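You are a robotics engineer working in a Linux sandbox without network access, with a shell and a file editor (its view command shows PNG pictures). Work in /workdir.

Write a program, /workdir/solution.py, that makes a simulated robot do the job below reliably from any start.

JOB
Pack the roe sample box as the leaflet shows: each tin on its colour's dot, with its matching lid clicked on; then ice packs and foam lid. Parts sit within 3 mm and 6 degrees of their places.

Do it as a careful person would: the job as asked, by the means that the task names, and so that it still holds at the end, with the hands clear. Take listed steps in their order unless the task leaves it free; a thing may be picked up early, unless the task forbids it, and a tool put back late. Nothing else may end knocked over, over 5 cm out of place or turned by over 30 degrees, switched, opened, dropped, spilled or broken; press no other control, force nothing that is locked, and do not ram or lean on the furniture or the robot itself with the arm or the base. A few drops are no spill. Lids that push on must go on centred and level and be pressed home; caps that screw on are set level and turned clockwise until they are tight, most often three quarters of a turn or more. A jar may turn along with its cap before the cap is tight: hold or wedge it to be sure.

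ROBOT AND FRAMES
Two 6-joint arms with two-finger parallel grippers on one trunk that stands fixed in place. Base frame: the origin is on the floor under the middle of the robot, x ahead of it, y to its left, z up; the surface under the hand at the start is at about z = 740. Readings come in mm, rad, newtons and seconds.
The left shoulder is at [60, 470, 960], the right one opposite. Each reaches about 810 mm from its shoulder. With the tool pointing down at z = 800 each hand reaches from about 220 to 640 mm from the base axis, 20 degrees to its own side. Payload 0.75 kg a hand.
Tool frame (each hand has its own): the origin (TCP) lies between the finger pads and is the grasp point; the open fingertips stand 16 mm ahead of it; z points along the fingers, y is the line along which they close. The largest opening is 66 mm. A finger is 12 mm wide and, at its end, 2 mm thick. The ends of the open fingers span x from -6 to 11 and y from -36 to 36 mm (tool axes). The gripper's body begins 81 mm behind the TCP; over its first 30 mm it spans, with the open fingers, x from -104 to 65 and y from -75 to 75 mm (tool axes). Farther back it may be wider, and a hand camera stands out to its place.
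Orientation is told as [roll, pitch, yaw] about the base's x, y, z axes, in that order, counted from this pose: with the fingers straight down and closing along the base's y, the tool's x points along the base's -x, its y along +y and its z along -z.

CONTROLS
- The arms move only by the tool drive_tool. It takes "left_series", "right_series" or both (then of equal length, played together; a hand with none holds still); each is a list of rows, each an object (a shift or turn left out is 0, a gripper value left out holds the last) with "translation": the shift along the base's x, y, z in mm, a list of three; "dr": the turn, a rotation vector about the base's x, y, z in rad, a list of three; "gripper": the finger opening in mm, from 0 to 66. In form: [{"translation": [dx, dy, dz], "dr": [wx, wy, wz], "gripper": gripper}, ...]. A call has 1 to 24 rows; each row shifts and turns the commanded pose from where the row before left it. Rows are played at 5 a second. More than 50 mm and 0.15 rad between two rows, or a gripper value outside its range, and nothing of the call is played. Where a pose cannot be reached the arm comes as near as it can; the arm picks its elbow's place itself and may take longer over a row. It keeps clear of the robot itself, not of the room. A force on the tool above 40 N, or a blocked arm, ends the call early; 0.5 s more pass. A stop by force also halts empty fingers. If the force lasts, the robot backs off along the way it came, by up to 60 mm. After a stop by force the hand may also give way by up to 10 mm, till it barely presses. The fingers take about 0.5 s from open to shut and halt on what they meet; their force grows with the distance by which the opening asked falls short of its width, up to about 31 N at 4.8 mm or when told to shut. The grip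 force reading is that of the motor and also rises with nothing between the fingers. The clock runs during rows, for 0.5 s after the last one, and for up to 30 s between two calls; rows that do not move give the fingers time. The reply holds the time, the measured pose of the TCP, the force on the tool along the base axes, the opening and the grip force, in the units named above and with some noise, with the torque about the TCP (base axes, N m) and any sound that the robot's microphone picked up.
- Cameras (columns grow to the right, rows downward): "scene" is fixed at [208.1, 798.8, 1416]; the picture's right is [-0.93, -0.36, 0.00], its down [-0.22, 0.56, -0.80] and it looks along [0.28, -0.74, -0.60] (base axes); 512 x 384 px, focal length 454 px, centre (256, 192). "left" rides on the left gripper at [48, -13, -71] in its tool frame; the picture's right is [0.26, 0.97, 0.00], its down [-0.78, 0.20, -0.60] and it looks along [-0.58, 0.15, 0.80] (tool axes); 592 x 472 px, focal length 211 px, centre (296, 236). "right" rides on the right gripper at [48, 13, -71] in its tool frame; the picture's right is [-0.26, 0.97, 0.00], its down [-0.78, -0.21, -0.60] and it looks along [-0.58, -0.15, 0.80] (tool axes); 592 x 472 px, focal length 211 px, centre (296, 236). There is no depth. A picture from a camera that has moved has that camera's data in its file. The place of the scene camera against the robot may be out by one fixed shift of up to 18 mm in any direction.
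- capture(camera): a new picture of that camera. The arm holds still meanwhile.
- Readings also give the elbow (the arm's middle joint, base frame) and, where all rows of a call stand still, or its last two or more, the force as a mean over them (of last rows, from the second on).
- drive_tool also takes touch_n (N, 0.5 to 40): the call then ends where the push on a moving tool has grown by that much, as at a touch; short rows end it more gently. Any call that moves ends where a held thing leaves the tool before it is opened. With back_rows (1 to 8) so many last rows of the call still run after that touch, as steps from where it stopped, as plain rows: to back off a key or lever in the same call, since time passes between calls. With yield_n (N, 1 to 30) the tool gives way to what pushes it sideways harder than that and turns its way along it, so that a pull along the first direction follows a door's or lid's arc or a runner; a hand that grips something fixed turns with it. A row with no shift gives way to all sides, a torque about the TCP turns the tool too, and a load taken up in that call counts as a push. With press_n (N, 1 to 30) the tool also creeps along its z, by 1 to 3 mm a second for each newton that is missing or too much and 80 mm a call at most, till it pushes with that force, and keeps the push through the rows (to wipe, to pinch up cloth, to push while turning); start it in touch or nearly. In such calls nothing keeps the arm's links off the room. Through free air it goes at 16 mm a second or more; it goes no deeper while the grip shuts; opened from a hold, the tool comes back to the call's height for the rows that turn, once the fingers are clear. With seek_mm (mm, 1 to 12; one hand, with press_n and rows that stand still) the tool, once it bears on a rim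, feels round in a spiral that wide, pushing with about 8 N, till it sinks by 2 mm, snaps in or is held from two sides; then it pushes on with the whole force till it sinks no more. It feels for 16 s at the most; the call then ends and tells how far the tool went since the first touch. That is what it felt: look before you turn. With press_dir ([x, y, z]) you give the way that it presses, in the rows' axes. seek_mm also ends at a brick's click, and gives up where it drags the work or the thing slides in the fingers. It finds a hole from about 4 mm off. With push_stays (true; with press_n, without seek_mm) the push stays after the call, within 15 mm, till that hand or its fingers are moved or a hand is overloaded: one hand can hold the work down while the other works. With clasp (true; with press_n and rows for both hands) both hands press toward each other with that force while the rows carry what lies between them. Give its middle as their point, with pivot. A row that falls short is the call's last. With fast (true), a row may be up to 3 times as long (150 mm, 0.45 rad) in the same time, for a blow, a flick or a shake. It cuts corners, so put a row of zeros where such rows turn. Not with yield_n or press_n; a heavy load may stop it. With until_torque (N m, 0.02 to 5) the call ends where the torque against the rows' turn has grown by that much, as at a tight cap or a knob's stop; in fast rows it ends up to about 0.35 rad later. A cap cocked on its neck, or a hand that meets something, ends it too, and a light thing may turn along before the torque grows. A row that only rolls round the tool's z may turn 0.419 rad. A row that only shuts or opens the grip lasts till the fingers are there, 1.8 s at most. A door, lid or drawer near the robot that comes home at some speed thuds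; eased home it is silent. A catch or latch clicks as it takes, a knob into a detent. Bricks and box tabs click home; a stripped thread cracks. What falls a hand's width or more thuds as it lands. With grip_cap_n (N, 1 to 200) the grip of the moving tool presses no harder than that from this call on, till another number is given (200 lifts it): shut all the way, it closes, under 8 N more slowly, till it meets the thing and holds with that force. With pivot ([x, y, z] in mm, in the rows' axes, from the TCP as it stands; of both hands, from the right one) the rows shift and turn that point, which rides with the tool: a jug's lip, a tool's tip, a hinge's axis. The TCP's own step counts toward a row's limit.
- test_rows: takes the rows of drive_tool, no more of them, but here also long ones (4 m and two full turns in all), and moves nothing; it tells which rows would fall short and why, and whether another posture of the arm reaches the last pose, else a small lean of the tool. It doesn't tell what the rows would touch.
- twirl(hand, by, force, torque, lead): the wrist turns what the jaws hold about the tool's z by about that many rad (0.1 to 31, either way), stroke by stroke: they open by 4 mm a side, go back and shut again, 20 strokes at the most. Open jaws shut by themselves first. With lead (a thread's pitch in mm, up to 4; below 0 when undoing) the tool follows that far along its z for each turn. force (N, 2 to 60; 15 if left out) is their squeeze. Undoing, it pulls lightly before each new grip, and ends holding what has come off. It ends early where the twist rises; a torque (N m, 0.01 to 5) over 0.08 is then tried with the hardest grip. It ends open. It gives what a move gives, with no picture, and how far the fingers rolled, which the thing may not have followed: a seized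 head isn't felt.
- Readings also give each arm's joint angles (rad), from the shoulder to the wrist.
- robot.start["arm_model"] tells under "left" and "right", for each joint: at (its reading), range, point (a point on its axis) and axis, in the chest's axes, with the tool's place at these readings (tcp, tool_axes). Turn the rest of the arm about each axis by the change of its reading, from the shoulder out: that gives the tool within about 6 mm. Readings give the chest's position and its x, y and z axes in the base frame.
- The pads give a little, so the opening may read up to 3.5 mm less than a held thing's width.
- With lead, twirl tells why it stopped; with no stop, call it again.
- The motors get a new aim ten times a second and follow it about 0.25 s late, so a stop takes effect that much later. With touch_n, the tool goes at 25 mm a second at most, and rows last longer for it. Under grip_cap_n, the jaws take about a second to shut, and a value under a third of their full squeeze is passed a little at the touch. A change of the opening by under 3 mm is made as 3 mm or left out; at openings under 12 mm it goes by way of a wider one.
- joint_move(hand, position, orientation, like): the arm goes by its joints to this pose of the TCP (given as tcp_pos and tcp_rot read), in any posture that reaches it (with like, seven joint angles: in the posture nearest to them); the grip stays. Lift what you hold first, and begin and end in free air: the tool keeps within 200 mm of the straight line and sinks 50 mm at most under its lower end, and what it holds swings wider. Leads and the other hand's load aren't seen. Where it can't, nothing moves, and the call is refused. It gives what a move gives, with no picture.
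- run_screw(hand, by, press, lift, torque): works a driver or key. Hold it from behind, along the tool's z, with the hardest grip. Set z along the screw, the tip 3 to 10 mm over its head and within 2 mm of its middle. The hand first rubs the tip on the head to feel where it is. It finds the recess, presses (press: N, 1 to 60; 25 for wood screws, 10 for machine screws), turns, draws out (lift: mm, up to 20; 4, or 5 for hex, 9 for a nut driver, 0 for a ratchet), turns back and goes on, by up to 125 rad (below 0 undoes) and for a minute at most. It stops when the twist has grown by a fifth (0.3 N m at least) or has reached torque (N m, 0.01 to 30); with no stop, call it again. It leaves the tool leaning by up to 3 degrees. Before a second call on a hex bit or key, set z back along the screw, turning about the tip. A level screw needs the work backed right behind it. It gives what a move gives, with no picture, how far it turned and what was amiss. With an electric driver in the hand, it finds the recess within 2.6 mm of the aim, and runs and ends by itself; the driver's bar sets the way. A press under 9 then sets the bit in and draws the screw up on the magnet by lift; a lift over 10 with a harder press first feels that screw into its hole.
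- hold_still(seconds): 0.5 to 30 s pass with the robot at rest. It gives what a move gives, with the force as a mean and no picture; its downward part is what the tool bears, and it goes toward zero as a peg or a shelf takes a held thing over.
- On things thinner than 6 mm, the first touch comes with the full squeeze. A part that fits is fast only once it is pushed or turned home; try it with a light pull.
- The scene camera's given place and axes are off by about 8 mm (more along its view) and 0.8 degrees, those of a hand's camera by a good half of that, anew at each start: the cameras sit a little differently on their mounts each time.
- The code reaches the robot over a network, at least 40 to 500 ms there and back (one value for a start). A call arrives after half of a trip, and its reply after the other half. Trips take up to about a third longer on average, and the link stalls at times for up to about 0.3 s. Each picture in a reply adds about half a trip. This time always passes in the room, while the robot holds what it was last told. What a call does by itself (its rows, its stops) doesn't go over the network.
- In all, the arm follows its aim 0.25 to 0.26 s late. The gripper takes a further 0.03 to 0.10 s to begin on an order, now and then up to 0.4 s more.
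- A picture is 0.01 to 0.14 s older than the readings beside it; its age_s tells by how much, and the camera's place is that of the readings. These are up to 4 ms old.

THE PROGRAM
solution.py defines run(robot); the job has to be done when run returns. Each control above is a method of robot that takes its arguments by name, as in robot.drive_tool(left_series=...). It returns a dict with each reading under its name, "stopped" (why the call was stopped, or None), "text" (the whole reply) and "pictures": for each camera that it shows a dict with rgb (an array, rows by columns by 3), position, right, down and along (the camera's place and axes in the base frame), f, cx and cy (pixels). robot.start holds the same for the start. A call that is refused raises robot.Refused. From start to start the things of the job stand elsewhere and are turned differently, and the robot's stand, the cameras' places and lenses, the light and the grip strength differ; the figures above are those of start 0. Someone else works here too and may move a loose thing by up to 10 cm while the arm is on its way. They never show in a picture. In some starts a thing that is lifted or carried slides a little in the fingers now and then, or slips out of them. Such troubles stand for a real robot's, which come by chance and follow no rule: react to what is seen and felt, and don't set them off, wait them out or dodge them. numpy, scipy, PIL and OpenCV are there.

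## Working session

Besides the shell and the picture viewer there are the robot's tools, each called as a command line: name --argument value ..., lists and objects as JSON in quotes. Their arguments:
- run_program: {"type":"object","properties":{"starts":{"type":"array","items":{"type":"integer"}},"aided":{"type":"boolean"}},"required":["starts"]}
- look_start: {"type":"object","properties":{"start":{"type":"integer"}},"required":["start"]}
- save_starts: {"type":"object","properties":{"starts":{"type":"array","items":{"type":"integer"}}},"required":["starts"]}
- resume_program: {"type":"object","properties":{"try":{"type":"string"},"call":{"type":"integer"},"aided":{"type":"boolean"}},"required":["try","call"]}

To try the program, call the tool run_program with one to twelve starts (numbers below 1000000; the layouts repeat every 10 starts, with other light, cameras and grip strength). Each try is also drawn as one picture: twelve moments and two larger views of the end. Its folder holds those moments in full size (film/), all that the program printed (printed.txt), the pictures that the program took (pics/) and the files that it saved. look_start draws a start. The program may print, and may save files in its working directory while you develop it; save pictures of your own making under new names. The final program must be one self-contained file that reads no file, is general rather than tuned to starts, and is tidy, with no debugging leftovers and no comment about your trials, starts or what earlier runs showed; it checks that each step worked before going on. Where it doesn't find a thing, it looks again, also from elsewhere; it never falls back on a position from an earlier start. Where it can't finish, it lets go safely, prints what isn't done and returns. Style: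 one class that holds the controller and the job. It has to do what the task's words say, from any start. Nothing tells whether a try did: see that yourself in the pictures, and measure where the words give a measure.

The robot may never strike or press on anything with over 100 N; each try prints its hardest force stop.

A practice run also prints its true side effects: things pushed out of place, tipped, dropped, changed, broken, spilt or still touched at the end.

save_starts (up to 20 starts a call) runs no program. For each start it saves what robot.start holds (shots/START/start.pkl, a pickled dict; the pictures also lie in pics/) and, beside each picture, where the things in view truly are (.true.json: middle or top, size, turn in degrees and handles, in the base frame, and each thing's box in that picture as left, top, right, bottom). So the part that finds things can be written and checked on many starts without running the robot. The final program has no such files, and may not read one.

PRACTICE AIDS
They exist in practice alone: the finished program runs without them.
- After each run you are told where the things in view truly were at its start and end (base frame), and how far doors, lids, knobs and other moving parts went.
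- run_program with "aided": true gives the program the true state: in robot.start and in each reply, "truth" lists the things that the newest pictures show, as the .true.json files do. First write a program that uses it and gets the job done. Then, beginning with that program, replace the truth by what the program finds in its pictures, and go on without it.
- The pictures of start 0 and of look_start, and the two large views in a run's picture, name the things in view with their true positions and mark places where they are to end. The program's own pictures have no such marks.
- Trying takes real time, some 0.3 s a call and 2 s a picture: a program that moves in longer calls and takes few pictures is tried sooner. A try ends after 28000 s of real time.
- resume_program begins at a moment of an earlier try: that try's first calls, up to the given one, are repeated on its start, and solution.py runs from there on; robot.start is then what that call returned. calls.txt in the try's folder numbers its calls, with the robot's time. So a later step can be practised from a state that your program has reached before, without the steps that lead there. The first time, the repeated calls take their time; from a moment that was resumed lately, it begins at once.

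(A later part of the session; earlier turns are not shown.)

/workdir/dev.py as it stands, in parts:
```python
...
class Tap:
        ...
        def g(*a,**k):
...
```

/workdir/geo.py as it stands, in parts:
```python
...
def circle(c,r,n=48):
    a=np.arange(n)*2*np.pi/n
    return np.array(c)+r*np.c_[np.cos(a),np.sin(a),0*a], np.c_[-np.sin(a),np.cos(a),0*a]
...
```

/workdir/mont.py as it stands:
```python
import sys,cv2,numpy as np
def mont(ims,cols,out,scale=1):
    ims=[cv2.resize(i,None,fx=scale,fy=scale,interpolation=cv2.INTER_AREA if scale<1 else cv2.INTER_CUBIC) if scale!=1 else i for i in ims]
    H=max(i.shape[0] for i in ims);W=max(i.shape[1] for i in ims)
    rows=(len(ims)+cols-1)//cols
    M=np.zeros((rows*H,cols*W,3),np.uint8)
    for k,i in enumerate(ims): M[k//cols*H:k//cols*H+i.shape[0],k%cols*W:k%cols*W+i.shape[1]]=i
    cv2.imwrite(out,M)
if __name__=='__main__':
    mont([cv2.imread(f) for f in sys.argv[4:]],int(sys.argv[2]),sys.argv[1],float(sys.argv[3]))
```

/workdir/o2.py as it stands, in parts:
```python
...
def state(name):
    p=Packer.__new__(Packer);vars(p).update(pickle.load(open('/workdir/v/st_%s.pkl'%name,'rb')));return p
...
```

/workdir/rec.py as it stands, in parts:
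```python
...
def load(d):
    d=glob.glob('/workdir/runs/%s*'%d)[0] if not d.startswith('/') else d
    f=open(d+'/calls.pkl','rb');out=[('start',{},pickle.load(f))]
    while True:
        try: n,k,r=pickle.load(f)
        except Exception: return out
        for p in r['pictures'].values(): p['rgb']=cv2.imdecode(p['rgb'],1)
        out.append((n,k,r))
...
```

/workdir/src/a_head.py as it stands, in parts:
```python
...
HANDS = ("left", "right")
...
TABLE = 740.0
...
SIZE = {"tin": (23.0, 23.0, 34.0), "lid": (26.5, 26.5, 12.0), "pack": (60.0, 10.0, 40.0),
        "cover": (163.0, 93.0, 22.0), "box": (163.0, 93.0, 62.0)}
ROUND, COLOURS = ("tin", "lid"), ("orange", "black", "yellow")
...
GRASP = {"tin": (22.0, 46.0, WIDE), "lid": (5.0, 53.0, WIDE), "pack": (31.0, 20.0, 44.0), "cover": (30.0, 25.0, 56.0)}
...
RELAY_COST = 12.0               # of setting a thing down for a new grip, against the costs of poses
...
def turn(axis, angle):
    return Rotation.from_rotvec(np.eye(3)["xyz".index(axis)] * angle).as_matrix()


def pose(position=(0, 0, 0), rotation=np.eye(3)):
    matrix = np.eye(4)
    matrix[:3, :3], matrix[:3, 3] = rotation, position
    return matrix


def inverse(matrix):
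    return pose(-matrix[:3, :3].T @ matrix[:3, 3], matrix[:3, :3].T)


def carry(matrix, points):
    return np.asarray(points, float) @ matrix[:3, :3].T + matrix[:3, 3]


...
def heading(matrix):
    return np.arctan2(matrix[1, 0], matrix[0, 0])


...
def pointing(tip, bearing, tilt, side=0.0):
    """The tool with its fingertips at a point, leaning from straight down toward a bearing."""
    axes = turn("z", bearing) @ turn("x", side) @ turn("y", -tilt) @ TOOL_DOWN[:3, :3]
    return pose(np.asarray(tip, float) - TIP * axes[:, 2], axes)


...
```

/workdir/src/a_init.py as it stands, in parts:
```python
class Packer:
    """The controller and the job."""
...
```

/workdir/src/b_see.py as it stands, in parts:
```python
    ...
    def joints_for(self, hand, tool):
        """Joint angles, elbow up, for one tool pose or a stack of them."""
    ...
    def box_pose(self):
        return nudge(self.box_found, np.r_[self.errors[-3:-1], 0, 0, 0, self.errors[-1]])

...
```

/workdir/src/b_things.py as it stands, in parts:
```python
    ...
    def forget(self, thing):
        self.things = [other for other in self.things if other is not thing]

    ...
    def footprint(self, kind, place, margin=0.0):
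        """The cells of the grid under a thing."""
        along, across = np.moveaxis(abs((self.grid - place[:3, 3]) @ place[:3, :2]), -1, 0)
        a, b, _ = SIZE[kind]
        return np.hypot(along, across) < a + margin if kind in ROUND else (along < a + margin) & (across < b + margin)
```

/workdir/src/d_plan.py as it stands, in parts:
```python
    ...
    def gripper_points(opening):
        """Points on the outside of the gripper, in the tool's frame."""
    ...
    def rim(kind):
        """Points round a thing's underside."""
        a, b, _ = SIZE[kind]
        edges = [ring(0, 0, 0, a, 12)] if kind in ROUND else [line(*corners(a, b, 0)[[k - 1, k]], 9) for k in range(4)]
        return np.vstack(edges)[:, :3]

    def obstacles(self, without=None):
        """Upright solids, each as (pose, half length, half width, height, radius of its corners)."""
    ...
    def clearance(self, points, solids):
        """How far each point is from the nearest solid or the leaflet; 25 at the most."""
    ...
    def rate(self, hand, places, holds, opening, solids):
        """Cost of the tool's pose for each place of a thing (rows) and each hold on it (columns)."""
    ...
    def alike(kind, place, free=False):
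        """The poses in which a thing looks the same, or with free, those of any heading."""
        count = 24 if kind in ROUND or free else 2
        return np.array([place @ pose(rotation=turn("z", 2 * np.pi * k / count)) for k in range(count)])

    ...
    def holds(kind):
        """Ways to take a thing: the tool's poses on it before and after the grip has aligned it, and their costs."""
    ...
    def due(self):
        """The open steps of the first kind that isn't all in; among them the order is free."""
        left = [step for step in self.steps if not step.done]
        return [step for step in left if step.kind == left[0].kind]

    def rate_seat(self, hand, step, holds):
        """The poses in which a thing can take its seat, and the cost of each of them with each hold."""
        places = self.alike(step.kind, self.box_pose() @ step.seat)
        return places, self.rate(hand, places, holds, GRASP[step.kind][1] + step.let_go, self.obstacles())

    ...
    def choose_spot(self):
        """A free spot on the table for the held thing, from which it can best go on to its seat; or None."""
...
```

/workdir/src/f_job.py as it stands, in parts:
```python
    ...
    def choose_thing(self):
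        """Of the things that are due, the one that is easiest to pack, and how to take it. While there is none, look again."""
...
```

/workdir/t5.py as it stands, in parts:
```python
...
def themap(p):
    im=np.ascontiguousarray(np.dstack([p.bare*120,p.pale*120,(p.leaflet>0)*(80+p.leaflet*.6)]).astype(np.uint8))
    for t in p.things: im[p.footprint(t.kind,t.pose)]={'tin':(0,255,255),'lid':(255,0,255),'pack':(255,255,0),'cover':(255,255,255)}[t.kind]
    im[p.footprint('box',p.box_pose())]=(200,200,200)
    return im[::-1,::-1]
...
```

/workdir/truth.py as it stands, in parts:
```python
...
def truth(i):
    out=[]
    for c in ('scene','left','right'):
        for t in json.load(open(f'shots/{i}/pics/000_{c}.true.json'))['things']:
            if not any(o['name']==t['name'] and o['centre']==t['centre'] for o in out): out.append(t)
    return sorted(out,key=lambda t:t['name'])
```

View /workdir/v/a.png

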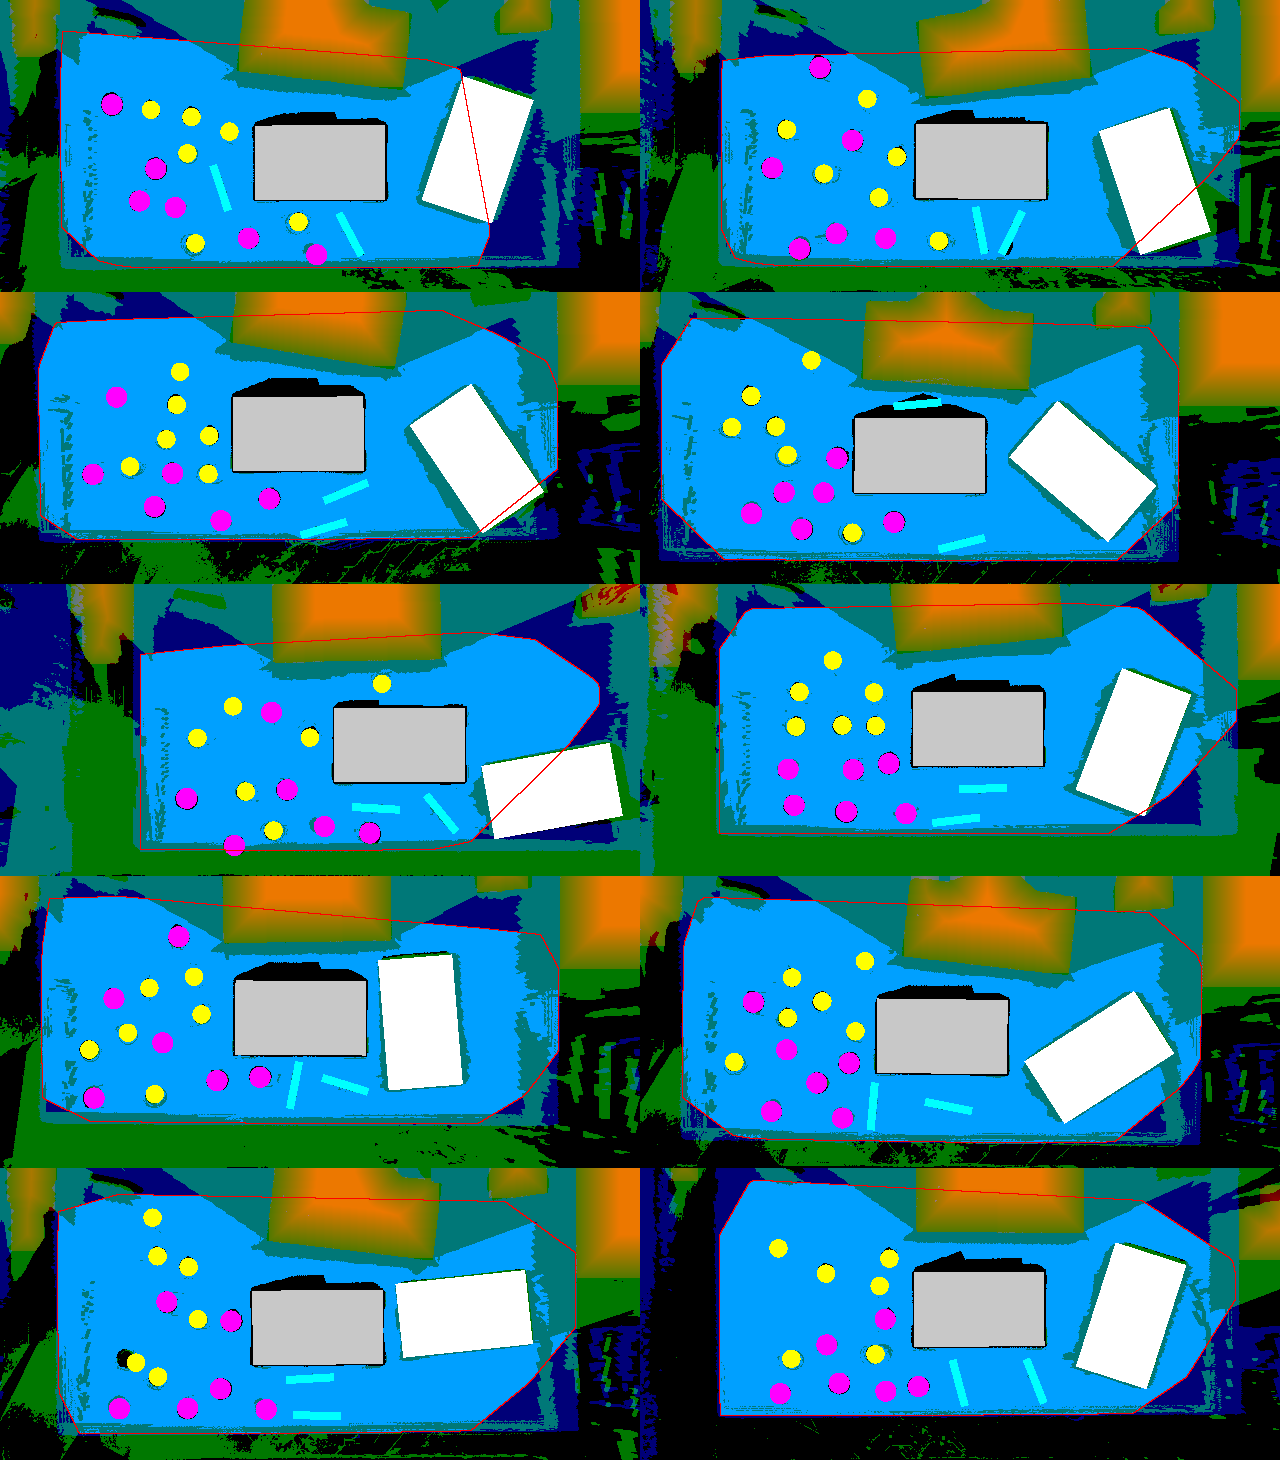

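```bash
cd /workdir && cat > ps.py <<'E'
# offline planner simulation
from o2 import *
def sim(p,verbose=True):
    out=[];p.survey=lambda s:None;goes=Counter();bad=0
    while p.due():
        done=sum(s.done for s in p.steps);goes[done]+=1
        if goes[done]>5: out.append('LOOP');bad=1;break
        try: g,th=p.choose_thing()
        except LookupError:
            out.append('UNREACH %s'%[(t.kind,t.pose[:2,3].round().tolist(),round(np.degrees(heading(t.pose)))) for t in p.things if t.kind==p.due()[0].kind]);bad=1
            k=p.due()[0].kind
            for s in p.due(): s.done=True;s.found=s.seat
            p.things=[t for t in p.things if t.kind!=k];continue
        b,a,_=p.holds(th.kind);i=np.argmin(abs(b-g.hold).sum((1,2)))
        p.forget(th);p.bare|=p.footprint(th.kind,th.pose,4)
        p.held=h=Record(hand=g.hand,kind=th.kind,colour=th.colour,pose=inverse(a[i]),tries=0)
        ways=[]
        for step in p.due():
            if step.colour==h.colour:
                pl,c=p.rate_seat(h.hand,step,a[i][None]);ways.append((c.min(),step))
        c,step=min(ways,key=lambda w:w[0])
        tag='%s%s%s%.0f(%.0f)'%(th.kind[0].upper(),(th.colour or ' ')[0].strip(),g.hand[0],np.degrees(np.arccos(-a[i][2,2]*.99999)),g.cost)
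        if c>RELAY_COST+3:
            t0=time.time();place=p.choose_spot()
            if place is None: out.append(tag+' NOROOM');bad=1;break
            p.bare&=~p.footprint(h.kind,place);p.things.append(Record(kind=h.kind,colour=h.colour,pose=place,weight=.05,doubt=0,votes=Counter()))
            out.append(tag+'>%d,%d'%tuple(place[:2,3])+('[%.0fs]'%(time.time()-t0) if time.time()-t0>3 else ''))
        else: step.done=True;step.found=step.seat;out.append(tag)
        p.held=None
    return bad,out
if __name__=='__main__':
    for n in sys.argv[1:]:
        b,o=sim(state(n));print(n,b,len(o),' '.join(o),flush=True)
E
export OMP_NUM_THREADS=1; time (python3 ps.py 0 1 2 3 4 > /tmp/a1.txt 2>&1 & python3 ps.py 5 6 7 8 9 > /tmp/a2.txt 2>&1; wait) ; cat /tmp/a1.txt /tmp/a2.txt
```

```text
0 0 19 Tor15(2) Tol35(4) Tyr45(6) Tyl20(13)>310,-20 Tyr0(1) Tbl15(13)>310,-20 Tbr10(2) Tbl20(13)>330,0 Tbr20(2) Lyr20(2) Lbr10(2) Lol30(4) Lol35(5) Lbl45(10) Lyl15(13)>310,-20 Lyr5(2) Pr0(3) Pl25(5) Cr20(2)
1 0 20 Tyr0(1) Tbr30(3) Tol45(9) Tol15(13)>310,-20 Tor10(2) Tyl15(13)>310,-20 Tyr5(2) Tbl30(15)>310,-80 Tbr0(1) Lbr20(2) Lol40(7) Lbr45(8) Lol30(9) Lyl20(13)>310,-60 Lyr5(2) Lyl15(13)>310,-20 Lyr5(2) Pr0(3) Pr25(5) Cr10(2)
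2 0 20 Tol20(4) Tol35(4) Tbl45(7) Tyl15(13)>330,-20 Tyr15(2) Tyl15(13)>330,-20 Tyr25(2) Tbl15(13)>330,-20 Tbr20(3) Lol25(3) Lbr35(3) Lol40(5) Lbl30(7) Lyl15(13)>330,0 Lyr15(2) Lyl15(13)>370,40 Lyr25(2) Pr15(3) Pl30(11) Cr40(4)
3 1 15 Tol10(2) Tol25(2) Tbl20(3) Tyr35(4) Tbl35(4) Tyl25(7) Lol10(2) Lol20(3) Lbl15(3) Lbl30(5) Lyl45(6) Lyl30(7) Pr10(3) UNREACH [('pack', [618.0, 5.0], 95)] Cr40(3)
4 0 18 Tyr5(2) Tor25(3) Tor15(3) Tbr25(3) Tyl15(13)>290,-20 Tyr0(1) Tbl25(14)>310,-40 Tbr0(1) Lbr0(2) Lyr10(2) Lor0(2) Lyr25(5) Lbr45(6) Lol15(13)>310,-20 Lor5(2) Pr0(3) Pr0(3) Cr5(1)
5 0 24 Tol20(13)>390,-20 Tor15(2) Tyl20(13)>390,-20 Tyr10(2) Tyl15(13)>390,0 Tyr15(2) Tol20(13)>370,100 Tor30(3) Tbl30(15)>390,-20 Tbr10(2) Tbl35(16)>390,-20 Tbr20(2) Lbr15(2) Lor45(5) Lor45(9) Lyl15(13)>330,20 Lyr10(2) Lbl15(13)>370,20 Lbr20(2) Lyl15(14)>330,20 Lyr15(2) Pr0(3) Pr25(8) Cr20(2)
6 0 20 Tol20(4) Tol40(5) Tbl45(8) Tyl20(13)>330,80 Tyr25(2) Tyl20(13)>330,80 Tyr20(3) Tbl15(13)>330,80 Tbr25(3) Lol25(3) Lol40(4) Lbl35(8) Lbl45(8) Lyl15(14)>330,40 Lyr15(2) Lyl45(19)>330,100 Lyr30(2) Pr15(3) Pl25(5) Cr25(7)
7 0 19 Tol20(3) Tol30(3) Tbl40(5) Tbl50(8) Tyl20(13)>290,40 Tyr10(2) Tyl15(13)>310,40 Tyr15(2) Lol20(3) Lol30(4) Lbl40(6) Lbl35(6) Lyl15(13)>290,40 Lyr10(2) Lyl15(14)>310,40 Lyr15(2) Pr5(3) Pl20(4) Cr35(3)
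8 0 22 Tol35(4) Tol20(5) Tbl15(13)>430,160 Tbr45(8) Tyl15(13)>430,160 Tyr45(9) Tyl25(13)>430,160[5s] Tyr45(13) Tbl45(20)>350,-200 Tbr10(2) Lbr10(2) Lor35(3) Lol30(4) Lyl15(13)>290,20 Lyr5(2) Lyl15(13)>290,20 Lyr15(2) Lbl15(14)>330,80 Lbr25(2) Pr0(3) Pl20(9) Cr30(3)
9 0 24 Tor35(4) Tyl15(13)>410,40 Tyr25(2) Tol25(13)>410,40 Tor25(3) Tbl25(14)>410,60 Tbr30(3) Tbl30(14)>410,40 Tbr25(3) Tyl45(20)>350,-180 Tyr0(1) Lor20(2) Lbr25(2) Lyl20(13)>330,-20 Lyr5(2) Lbl15(13)>330,0 Lbr10(2) Lol15(13)>370,80 Lor30(3) Lyl15(14)>330,0 Lyr15(2) Pr5(3) Pr25(8) Cr20(3)
real	1m15.087s
user	2m2.838s
sys	0m0.474s
```

```bash
cd /workdir && cat > g1.py <<'E'
from o2 import *
import itertools
p=state(3);th=[t for t in p.things if t.kind=='pack' and t.pose[0,3]>600][0]
p.things=[t for t in p.things if t.kind not in ROUND]
print(th.pose[:3,3],np.degrees(heading(th.pose)),p.box_pose()[:3,3],p.shoulder)
S=p.obstacles(th);places=p.alike('pack',th.pose)
W=list(itertools.product(range(-70,71,5),(0,-20,20,-40,40,-50,50),range(-24,25,4),range(-35,36,5),(31,34)))
H=np.array([pointing([s,0,z],np.radians(tw),np.radians(t),np.radians(a)) for t,s,a,tw,z in W]);W=np.array(W)
for hand in HANDS:
    res=[]
    for op in (44,56):
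        c=p.rate(hand,places,H,op,S)
        for i,j in np.argwhere(np.isfinite(c)):
            t=places[i]@H[j];pts=carry(t,p.gripper_points(op));own=p.clearance(pts,[(th.pose,*SIZE['pack'],0)]).min()
            if own>0: res.append((abs(W[j,2])+abs(W[j,3]),c[i,j],op,i,*W[j],own,p.clearance(pts,S).min(),p.joints_for(hand,t)[2]))
    res=np.array(sorted(res));print(hand,len(res));print(res[:25])
E
python3 g1.py
```

```text
[617.85   5.26 740.  ] 95.17443538673099 [489.95  -0.61 740.  ] {'left': array([ 59.9, 470. , 960. ]), 'right': array([  59.9, -470. ,  960. ])}
left 0
[]
right 0
[]
```

View /workdir/shots/3/pics/000_scene.png

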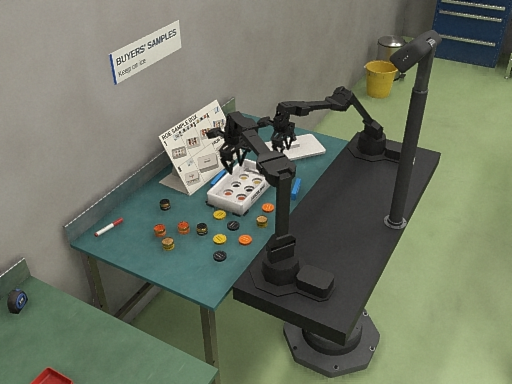

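```bash
cd /workdir && cat > g2.py <<'E'
from o2 import *
import itertools
print(pickle.load(open('shots/3/start.pkl','rb'))['arm_model']['left']['range'])
p=state(3);th=[t for t in p.things if t.kind=='pack' and t.pose[0,3]>600][0]
p.things=[t for t in p.things if t.kind not in ROUND]
S=p.obstacles(th);places=p.alike('pack',th.pose)
print('leaflet foot x at y', [(y,p.grid[np.argmax(p.leaflet[:,int((y+900)/2.5)]>0),0,0]) for y in (-150,-60,0,60,120)])
W=list(itertools.product(range(-80,81,5),(-40,40,-50,50,-55,55),range(-32,33,4),range(-45,46,5),(31,35)))
H=np.array([pointing([s,0,z],np.radians(tw),np.radians(t),np.radians(a)) for t,s,a,tw,z in W]);W=np.array(W)
for hand in HANDS:
    res=[]
    for i in range(2):
        T=places[i]@H;J=p.joints_for(hand,T);ok=(J[:,2]>0.3)&(J[:,4]>0.1)&(abs(J[:,5])<2.9)&(abs(J[:,3])<2.5)
        for j in np.where(ok)[0]:
          for op in (40,50,60):
            pts=carry(T[j],p.gripper_points(op));own=p.clearance(pts,[(th.pose,*SIZE['pack'],0)]).min();g=p.clearance(pts,S).min()
            if own>0 and g>-4: res.append((abs(W[j,2])+abs(W[j,3]),op,i,*W[j],own,g,*J[j]))
    res=np.array(sorted(res));print(hand,len(res));print(res[:12]);print(res[res[:,9]>1][:12] if len(res) else '')
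E
python3 g2.py
```

```text
[[-3.05433, 3.05433], [-1.81514, 1.22173], [0.0, 0.0], [0.03491, 3.10669], [-3.05433, 3.05433], [-1.8326, 2.19911], [-3.05433, 3.05433]]
leaflet foot x at y [(-150, np.float64(662.5)), (-60, np.float64(667.5)), (0, np.float64(672.5)), (60, np.float64(677.5)), (120, np.float64(680.0))]
left 721
[[ 30.    40.     0.   -55.    40.    20.    10.    35.     6.71  -3.86  -0.42   1.42   0.34  -1.02   1.1   -2.07]
 [ 32.    40.     0.   -45.   -40.   -12.    20.    31.     2.07  -3.98  -0.68   1.36   0.35  -0.29   0.66  -2.45]
 [ 32.    40.     0.   -45.   -40.   -12.    20.    35.     4.26  -3.98  -0.68   1.35   0.36  -0.29   0.66  -2.45]
 [ 32.    40.     1.    45.    40.    12.    20.    31.     2.07  -3.61  -0.68   1.36   0.35  -0.29   0.66   0.7 ]
 [ 32.    40.     1.    45.    40.    12.    20.    35.     4.26  -3.47  -0.68   1.35   0.36  -0.29   0.66   0.69]
 [ 34.    40.     0.   -55.    55.    24.    10.    35.     5.97  -3.85  -0.39   1.41   0.36  -1.05   1.15  -2.09]
 [ 36.    40.     1.    45.    40.    16.    20.    31.     2.2   -3.78  -0.7    1.3    0.48  -0.23   0.55   0.7 ]
 [ 36.    40.     1.    45.    40.    16.    20.    35.     4.55  -3.78  -0.7    1.29   0.49  -0.23   0.56   0.69]
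 [ 39.    40.     0.   -50.    50.    24.    15.    35.     5.41  -3.7   -0.41   1.36   0.41  -0.97   1.1   -2.19]
 [ 39.    40.     0.   -40.   -40.   -24.    15.    31.     4.51  -3.28  -0.72   1.33   0.42  -0.06   0.6   -2.46]
 [ 39.    40.     0.   -40.   -40.   -24.    15.    35.     6.74  -3.28  -0.72   1.32   0.43  -0.06   0.6   -2.46]
 [ 39.    40.     1.    40.    40.    24.    15.    31.     4.51  -3.28  -0.72   1.33   0.42  -0.06   0.6    0.68]]
[[ 62.    40.     0.   -40.    50.    32.    30.    35.     1.67   1.46  -0.43   1.33   0.43  -0.87   1.08  -2.51]
 [ 62.    40.     0.   -40.    55.    32.    30.    35.     6.02   1.46  -0.42   1.3    0.49  -0.88   1.07  -2.48]
 [ 63.    40.     0.   -35.    55.    28.    35.    35.     6.92   2.01  -0.45   1.26   0.53  -0.75   1.03  -2.59]
 [ 64.    40.     0.   -30.    50.    24.    40.    35.     4.34   2.22  -0.49   1.29   0.41  -0.58   1.07  -2.78]
 [ 64.    40.     0.   -30.    55.    24.    40.    35.     5.36   1.9   -0.49   1.25   0.49  -0.59   1.04  -2.75]
 [ 64.    40.     1.    30.   -55.   -24.    40.    35.     5.36   1.9   -0.49   1.25   0.49  -0.59   1.04   0.39]
 [ 64.    40.     1.    30.   -50.   -24.    40.    35.     4.34   2.22  -0.49   1.29   0.41  -0.58   1.07   0.36]
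 [ 67.    40.     0.   -40.    55.    32.    35.    35.     6.82   1.46  -0.44   1.2    0.7   -0.92   0.93  -2.45]
 [ 67.    40.     0.   -35.    55.    32.    35.    35.     7.13   3.37  -0.44   1.33   0.41  -0.79   1.1   -2.63]
 [ 68.    40.     0.   -30.    55.    28.    40.    35.     6.51   3.07  -0.47   1.31   0.38  -0.65   1.11  -2.76]
 [ 69.    40.     0.   -30.    50.    24.    45.    35.     5.17   1.41  -0.51   1.2    0.6   -0.58   0.94  -2.81]
 [ 69.    40.     0.   -30.    55.    24.    45.    35.     5.33   1.36  -0.5    1.18   0.64  -0.59   0.92  -2.79]]
right 1071
[[ 14.    40.     0.    45.   -55.    -4.   -10.    35.     7.61  -2.58   0.46   1.35   0.36   0.73   1.04  -1.31]
 [ 14.    40.     1.   -45.    55.     4.   -10.    35.     7.61  -2.58   0.46   1.35   0.36   0.73   1.04   1.84]
 [ 17.    40.     0.    35.   -55.   -12.    -5.    35.     9.26  -2.93   0.51   1.32   0.34   0.5    1.05  -1.29]
 [ 17.    40.     1.   -35.    55.    12.    -5.    35.     9.26  -2.93   0.51   1.32   0.34   0.5    1.05   1.86]
 [ 18.    40.     0.    40.   -55.    -8.   -10.    35.     9.29  -3.91   0.49   1.27   0.47   0.62   0.97  -1.29]
 [ 18.    40.     1.   -40.    55.     8.   -10.    35.     9.29  -3.91   0.49   1.27   0.47   0.62   0.97   1.85]
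 [ 19.    40.     0.    50.   -55.     4.   -15.    35.     5.35  -3.28   0.44   1.36   0.39   0.86   1.04  -1.25]
 [ 19.    40.     0.    50.   -50.     4.   -15.    35.     5.35  -3.74   0.45   1.4    0.31   0.84   1.06  -1.21]
 [ 19.    40.     0.    55.   -55.     4.   -15.    31.     0.79  -3.9    0.42   1.32   0.53   1.02   0.97  -1.41]
 [ 19.    40.     0.    55.   -55.     4.   -15.    35.     2.39  -3.9    0.42   1.31   0.54   1.01   0.97  -1.41]
 [ 19.    40.     1.   -55.    55.    -4.   -15.    31.     0.79  -3.9    0.42   1.32   0.53   1.02   0.97   1.73]
 [ 19.    40.     1.   -55.    55.    -4.   -15.    35.     2.39  -3.9    0.42   1.31   0.54   1.01   0.97   1.73]]
[[ 43.    40.     0.    35.   -55.     8.   -35.    35.     3.69   2.08   0.52   1.3    0.39   0.47   1.02  -0.65]
 [ 43.    40.     1.   -35.    55.    -8.   -35.    35.     3.69   2.08   0.52   1.3    0.39   0.47   1.02   2.5 ]
 [ 48.    40.     0.    35.   -55.     8.   -40.    35.     2.41   1.14   0.54   1.21   0.55   0.45   0.9   -0.58]
 [ 48.    40.     1.   -35.    55.    -8.   -40.    35.     2.41   1.14   0.54   1.21   0.55   0.45   0.9    2.56]
 [ 52.    40.     0.    35.   -55.    12.   -40.    35.     2.74   2.62   0.52   1.27   0.44   0.5    0.98  -0.57]
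 [ 52.    40.     0.    35.   -50.    12.   -40.    35.     2.74   2.16   0.53   1.31   0.37   0.49   1.01  -0.54]
 [ 52.    40.     1.   -35.    55.   -12.   -40.    35.     2.74   2.62   0.52   1.27   0.44   0.5    0.98   2.58]
 [ 61.    40.     0.    35.   -55.    16.   -45.    35.     3.17   2.53   0.51   1.24   0.51   0.54   0.94  -0.5 ]
 [ 61.    40.     0.    35.   -50.    16.   -45.    35.     3.17   2.09   0.52   1.27   0.46   0.53   0.95  -0.47]
 [ 61.    40.     0.    35.   -40.    16.   -45.    35.     0.28   1.26   0.54   1.34   0.31   0.5    1.01  -0.41]
 [ 61.    40.     1.   -35.    55.   -16.   -45.    35.     3.17   2.1    0.51   1.24   0.51   0.54   0.94   2.64]
 [ 65.    40.     0.    35.   -55.    20.   -45.    35.     4.43   2.58   0.5    1.31   0.4    0.59   1.02  -0.48]]
```

```bash
cd /workdir && cat > g3.py <<'E'
from o2 import *
rows=[]
for n in range(10):
    T=truth(n);b=[t for t in T if 'sample' in t['name']][0]['centre'];g=[];gg=[]
    R=[t for t in T if 'tin' in t['name'] or 'pack' in t['name']]
    for t in R:
        c=np.array(t['centre'][:2]);k='pack' if 'pack' in t['name'] else 'lid' if 'lid' in t['name'] else 'tin'
        pts=carry(pose([*c,0],turn('z',np.radians(t['yaw']))),Packer.rim(k))[:,:2]
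        d=np.linalg.norm(np.maximum(abs(pts-b[:2])-[93,163],0),axis=1).min();g.append((round(d),k[0]))
        rows.append((n,k,*c,min(np.hypot(c[0]-60,c[1]-s) for s in(470,-470)),np.hypot(*c),c[0]-b[0],c[1]-b[1]))
    P=np.array([t['centre'][:2] for t in R if 'tin' in t['name']]);D=np.linalg.norm(P[:,None]-P[None],axis=2)+1e3*np.eye(len(P))
    print(n,b,sorted(g)[:4],np.sort(D.min(1))[:4].round())
print(sorted([(round(r[4]),r[1],r[2],r[3]) for r in rows])[-10:])
print(sorted([(round(r[5]),r[1],r[2],r[3]) for r in rows])[-6:],sorted([(round(r[5]),r[1],r[2],r[3]) for r in rows])[:4])
im=np.full((560,1200,3),255,np.uint8)
for off,(ix,iy) in ((0,(2,3)),):
  for r in rows: cv2.circle(im,(int(600-r[7]),int(280-r[6])),8,{'tin':(0,160,255),'lid':(255,0,255),'pack':(255,128,0)}[r[1]],-1);cv2.putText(im,str(r[0]),(int(596-r[7]),int(284-r[6])),0,.35,(0,0,0))
cv2.rectangle(im,(600-163,280-93),(600+163,280+93),(0,0,0));cv2.imwrite('v/a.png',im)
E
python3 g3.py
```

```text
0 [495.0, -100.0, 771.0] [(28, 'p'), (32, 't'), (39, 't'), (62, 'p')] [90. 90. 90. 92.]
1 [495.0, -150.0, 771.0] [(18, 'p'), (24, 't'), (27, 'p'), (66, 't')] [100. 100. 101. 101.]
2 [545.0, -50.0, 771.0] [(20, 'p'), (37, 't'), (42, 't'), (43, 'l')] [79. 79. 88. 88.]
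3 [495.0, 0.0, 771.0] [(18, 'l'), (20, 'p'), (47, 'l'), (50, 'l')] [78. 78. 92. 93.]
4 [495.0, -300.0, 771.0] [(25, 'p'), (36, 't'), (38, 't'), (52, 'p')] [ 98.  98. 103. 103.]
5 [545.0, -150.0, 771.0] [(34, 'l'), (42, 'p'), (69, 't'), (72, 't')] [81. 81. 85. 85.]
6 [545.0, -50.0, 771.0] [(15, 'p'), (29, 'l'), (47, 'p'), (51, 'l')] [92. 92. 92. 93.]
7 [495.0, -50.0, 771.0] [(23, 'p'), (30, 't'), (42, 'l'), (61, 'p')] [80. 80. 80. 80.]
8 [495.0, -100.0, 771.0] [(22, 'p'), (27, 'l'), (72, 'l'), (85, 'l')] [82. 82. 82. 82.]
9 [545.0, -150.0, 771.0] [(27, 'p'), (30, 'p'), (46, 'l'), (50, 't')] [76. 76. 82. 82.]
[(678, 'tin', np.float64(698.0), np.float64(242.0)), (685, 'lid', np.float64(575.0), np.float64(18.0)), (699, 'tin', np.float64(678.0), np.float64(144.0)), (700, 'tin', np.float64(731.0), np.float64(272.0)), (701, 'lid', np.float64(727.0), np.float64(253.0)), (704, 'tin', np.float64(715.0), np.float64(213.0)), (719, 'lid', np.float64(746.0), np.float64(256.0)), (729, 'tin', np.float64(771.0), np.float64(311.0)), (730, 'pack', np.float64(623.0), np.float64(6.0)), (731, 'tin', np.float64(675.0), np.float64(75.0))]
[(769, 'tin', np.float64(643.0), np.float64(422.0)), (770, 'lid', np.float64(727.0), np.float64(253.0)), (780, 'tin', np.float64(731.0), np.float64(272.0)), (782, 'tin', np.float64(699.0), np.float64(350.0)), (789, 'lid', np.float64(746.0), np.float64(256.0)), (831, 'tin', np.float64(771.0), np.float64(311.0))] [(268, 'lid', np.float64(243.0), np.float64(112.0)), (280, 'lid', np.float64(265.0), np.float64(-90.0)), (281, 'tin', np.float64(281.0), np.float64(15.0)), (290, 'pack', np.float64(274.0), np.float64(-95.0))]
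```

View /workdir/v/a.png

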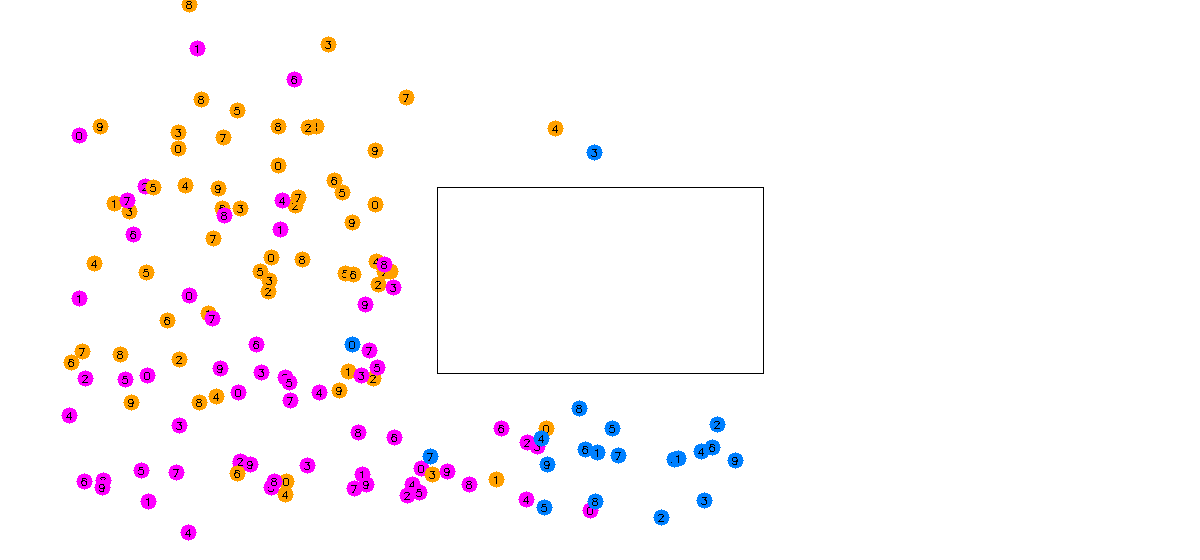

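```bash
cd /workdir && cat > g4.py <<'E'
from o2 import *
def fmap(n,kind,extra=None):
    p=state(n);p.things=[];S=p.obstacles();b,a,c=p.holds(kind);rim=p.rim(kind)
    im=cv2.resize(themap(p),None,fx=1,fy=1)
    for x in range(240,790,15):
        for y in range(-420,500,15):
            if min(np.hypot(x-60,y-s) for s in(470,-470))>735: continue
            P=pose([x,y,TABLE]);ok=[]
            for yaw in ([0] if kind in ROUND else (0,45,90,135)):
                Q=P@pose(rotation=turn('z',np.radians(yaw)))
                if p.clearance(carry(Q,rim),S).min()<15 or p.clearance(P[None,:3,3],S).min()<15: continue
                ok.append(any(np.isfinite(p.rate(h,p.alike(kind,Q),b,GRASP[kind][2],S)).any() for h in sorted(HANDS,key=lambda h:-y*(1 if h=='left' else -1))))
            if ok: f=np.mean(ok);cv2.circle(im,(int((700-y)/2.5),int((900-x)/2.5)),2,(0,int(255*f),int(255*(f<1))),-1)
    return im[:,60:500]
if __name__=='__main__':
    k=sys.argv[1];pickle.dump([fmap(n,k) for n in (3,9,4)],open('v/fm_%s.pkl'%k,'wb'))
E
export OMP_NUM_THREADS=1; time (python3 g4.py tin & python3 g4.py lid; python3 g4.py pack; wait); python3 -c "
import pickle
from mont import mont
mont(sum((pickle.load(open('v/fm_%s.pkl'%k,'rb')) for k in ('tin','lid','pack')),[]),3,'v/a.png',1)"
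```

```text
Still running in the background as job /tmp/bash_jobs.1000/57163dba1369 (pid 5135).
```

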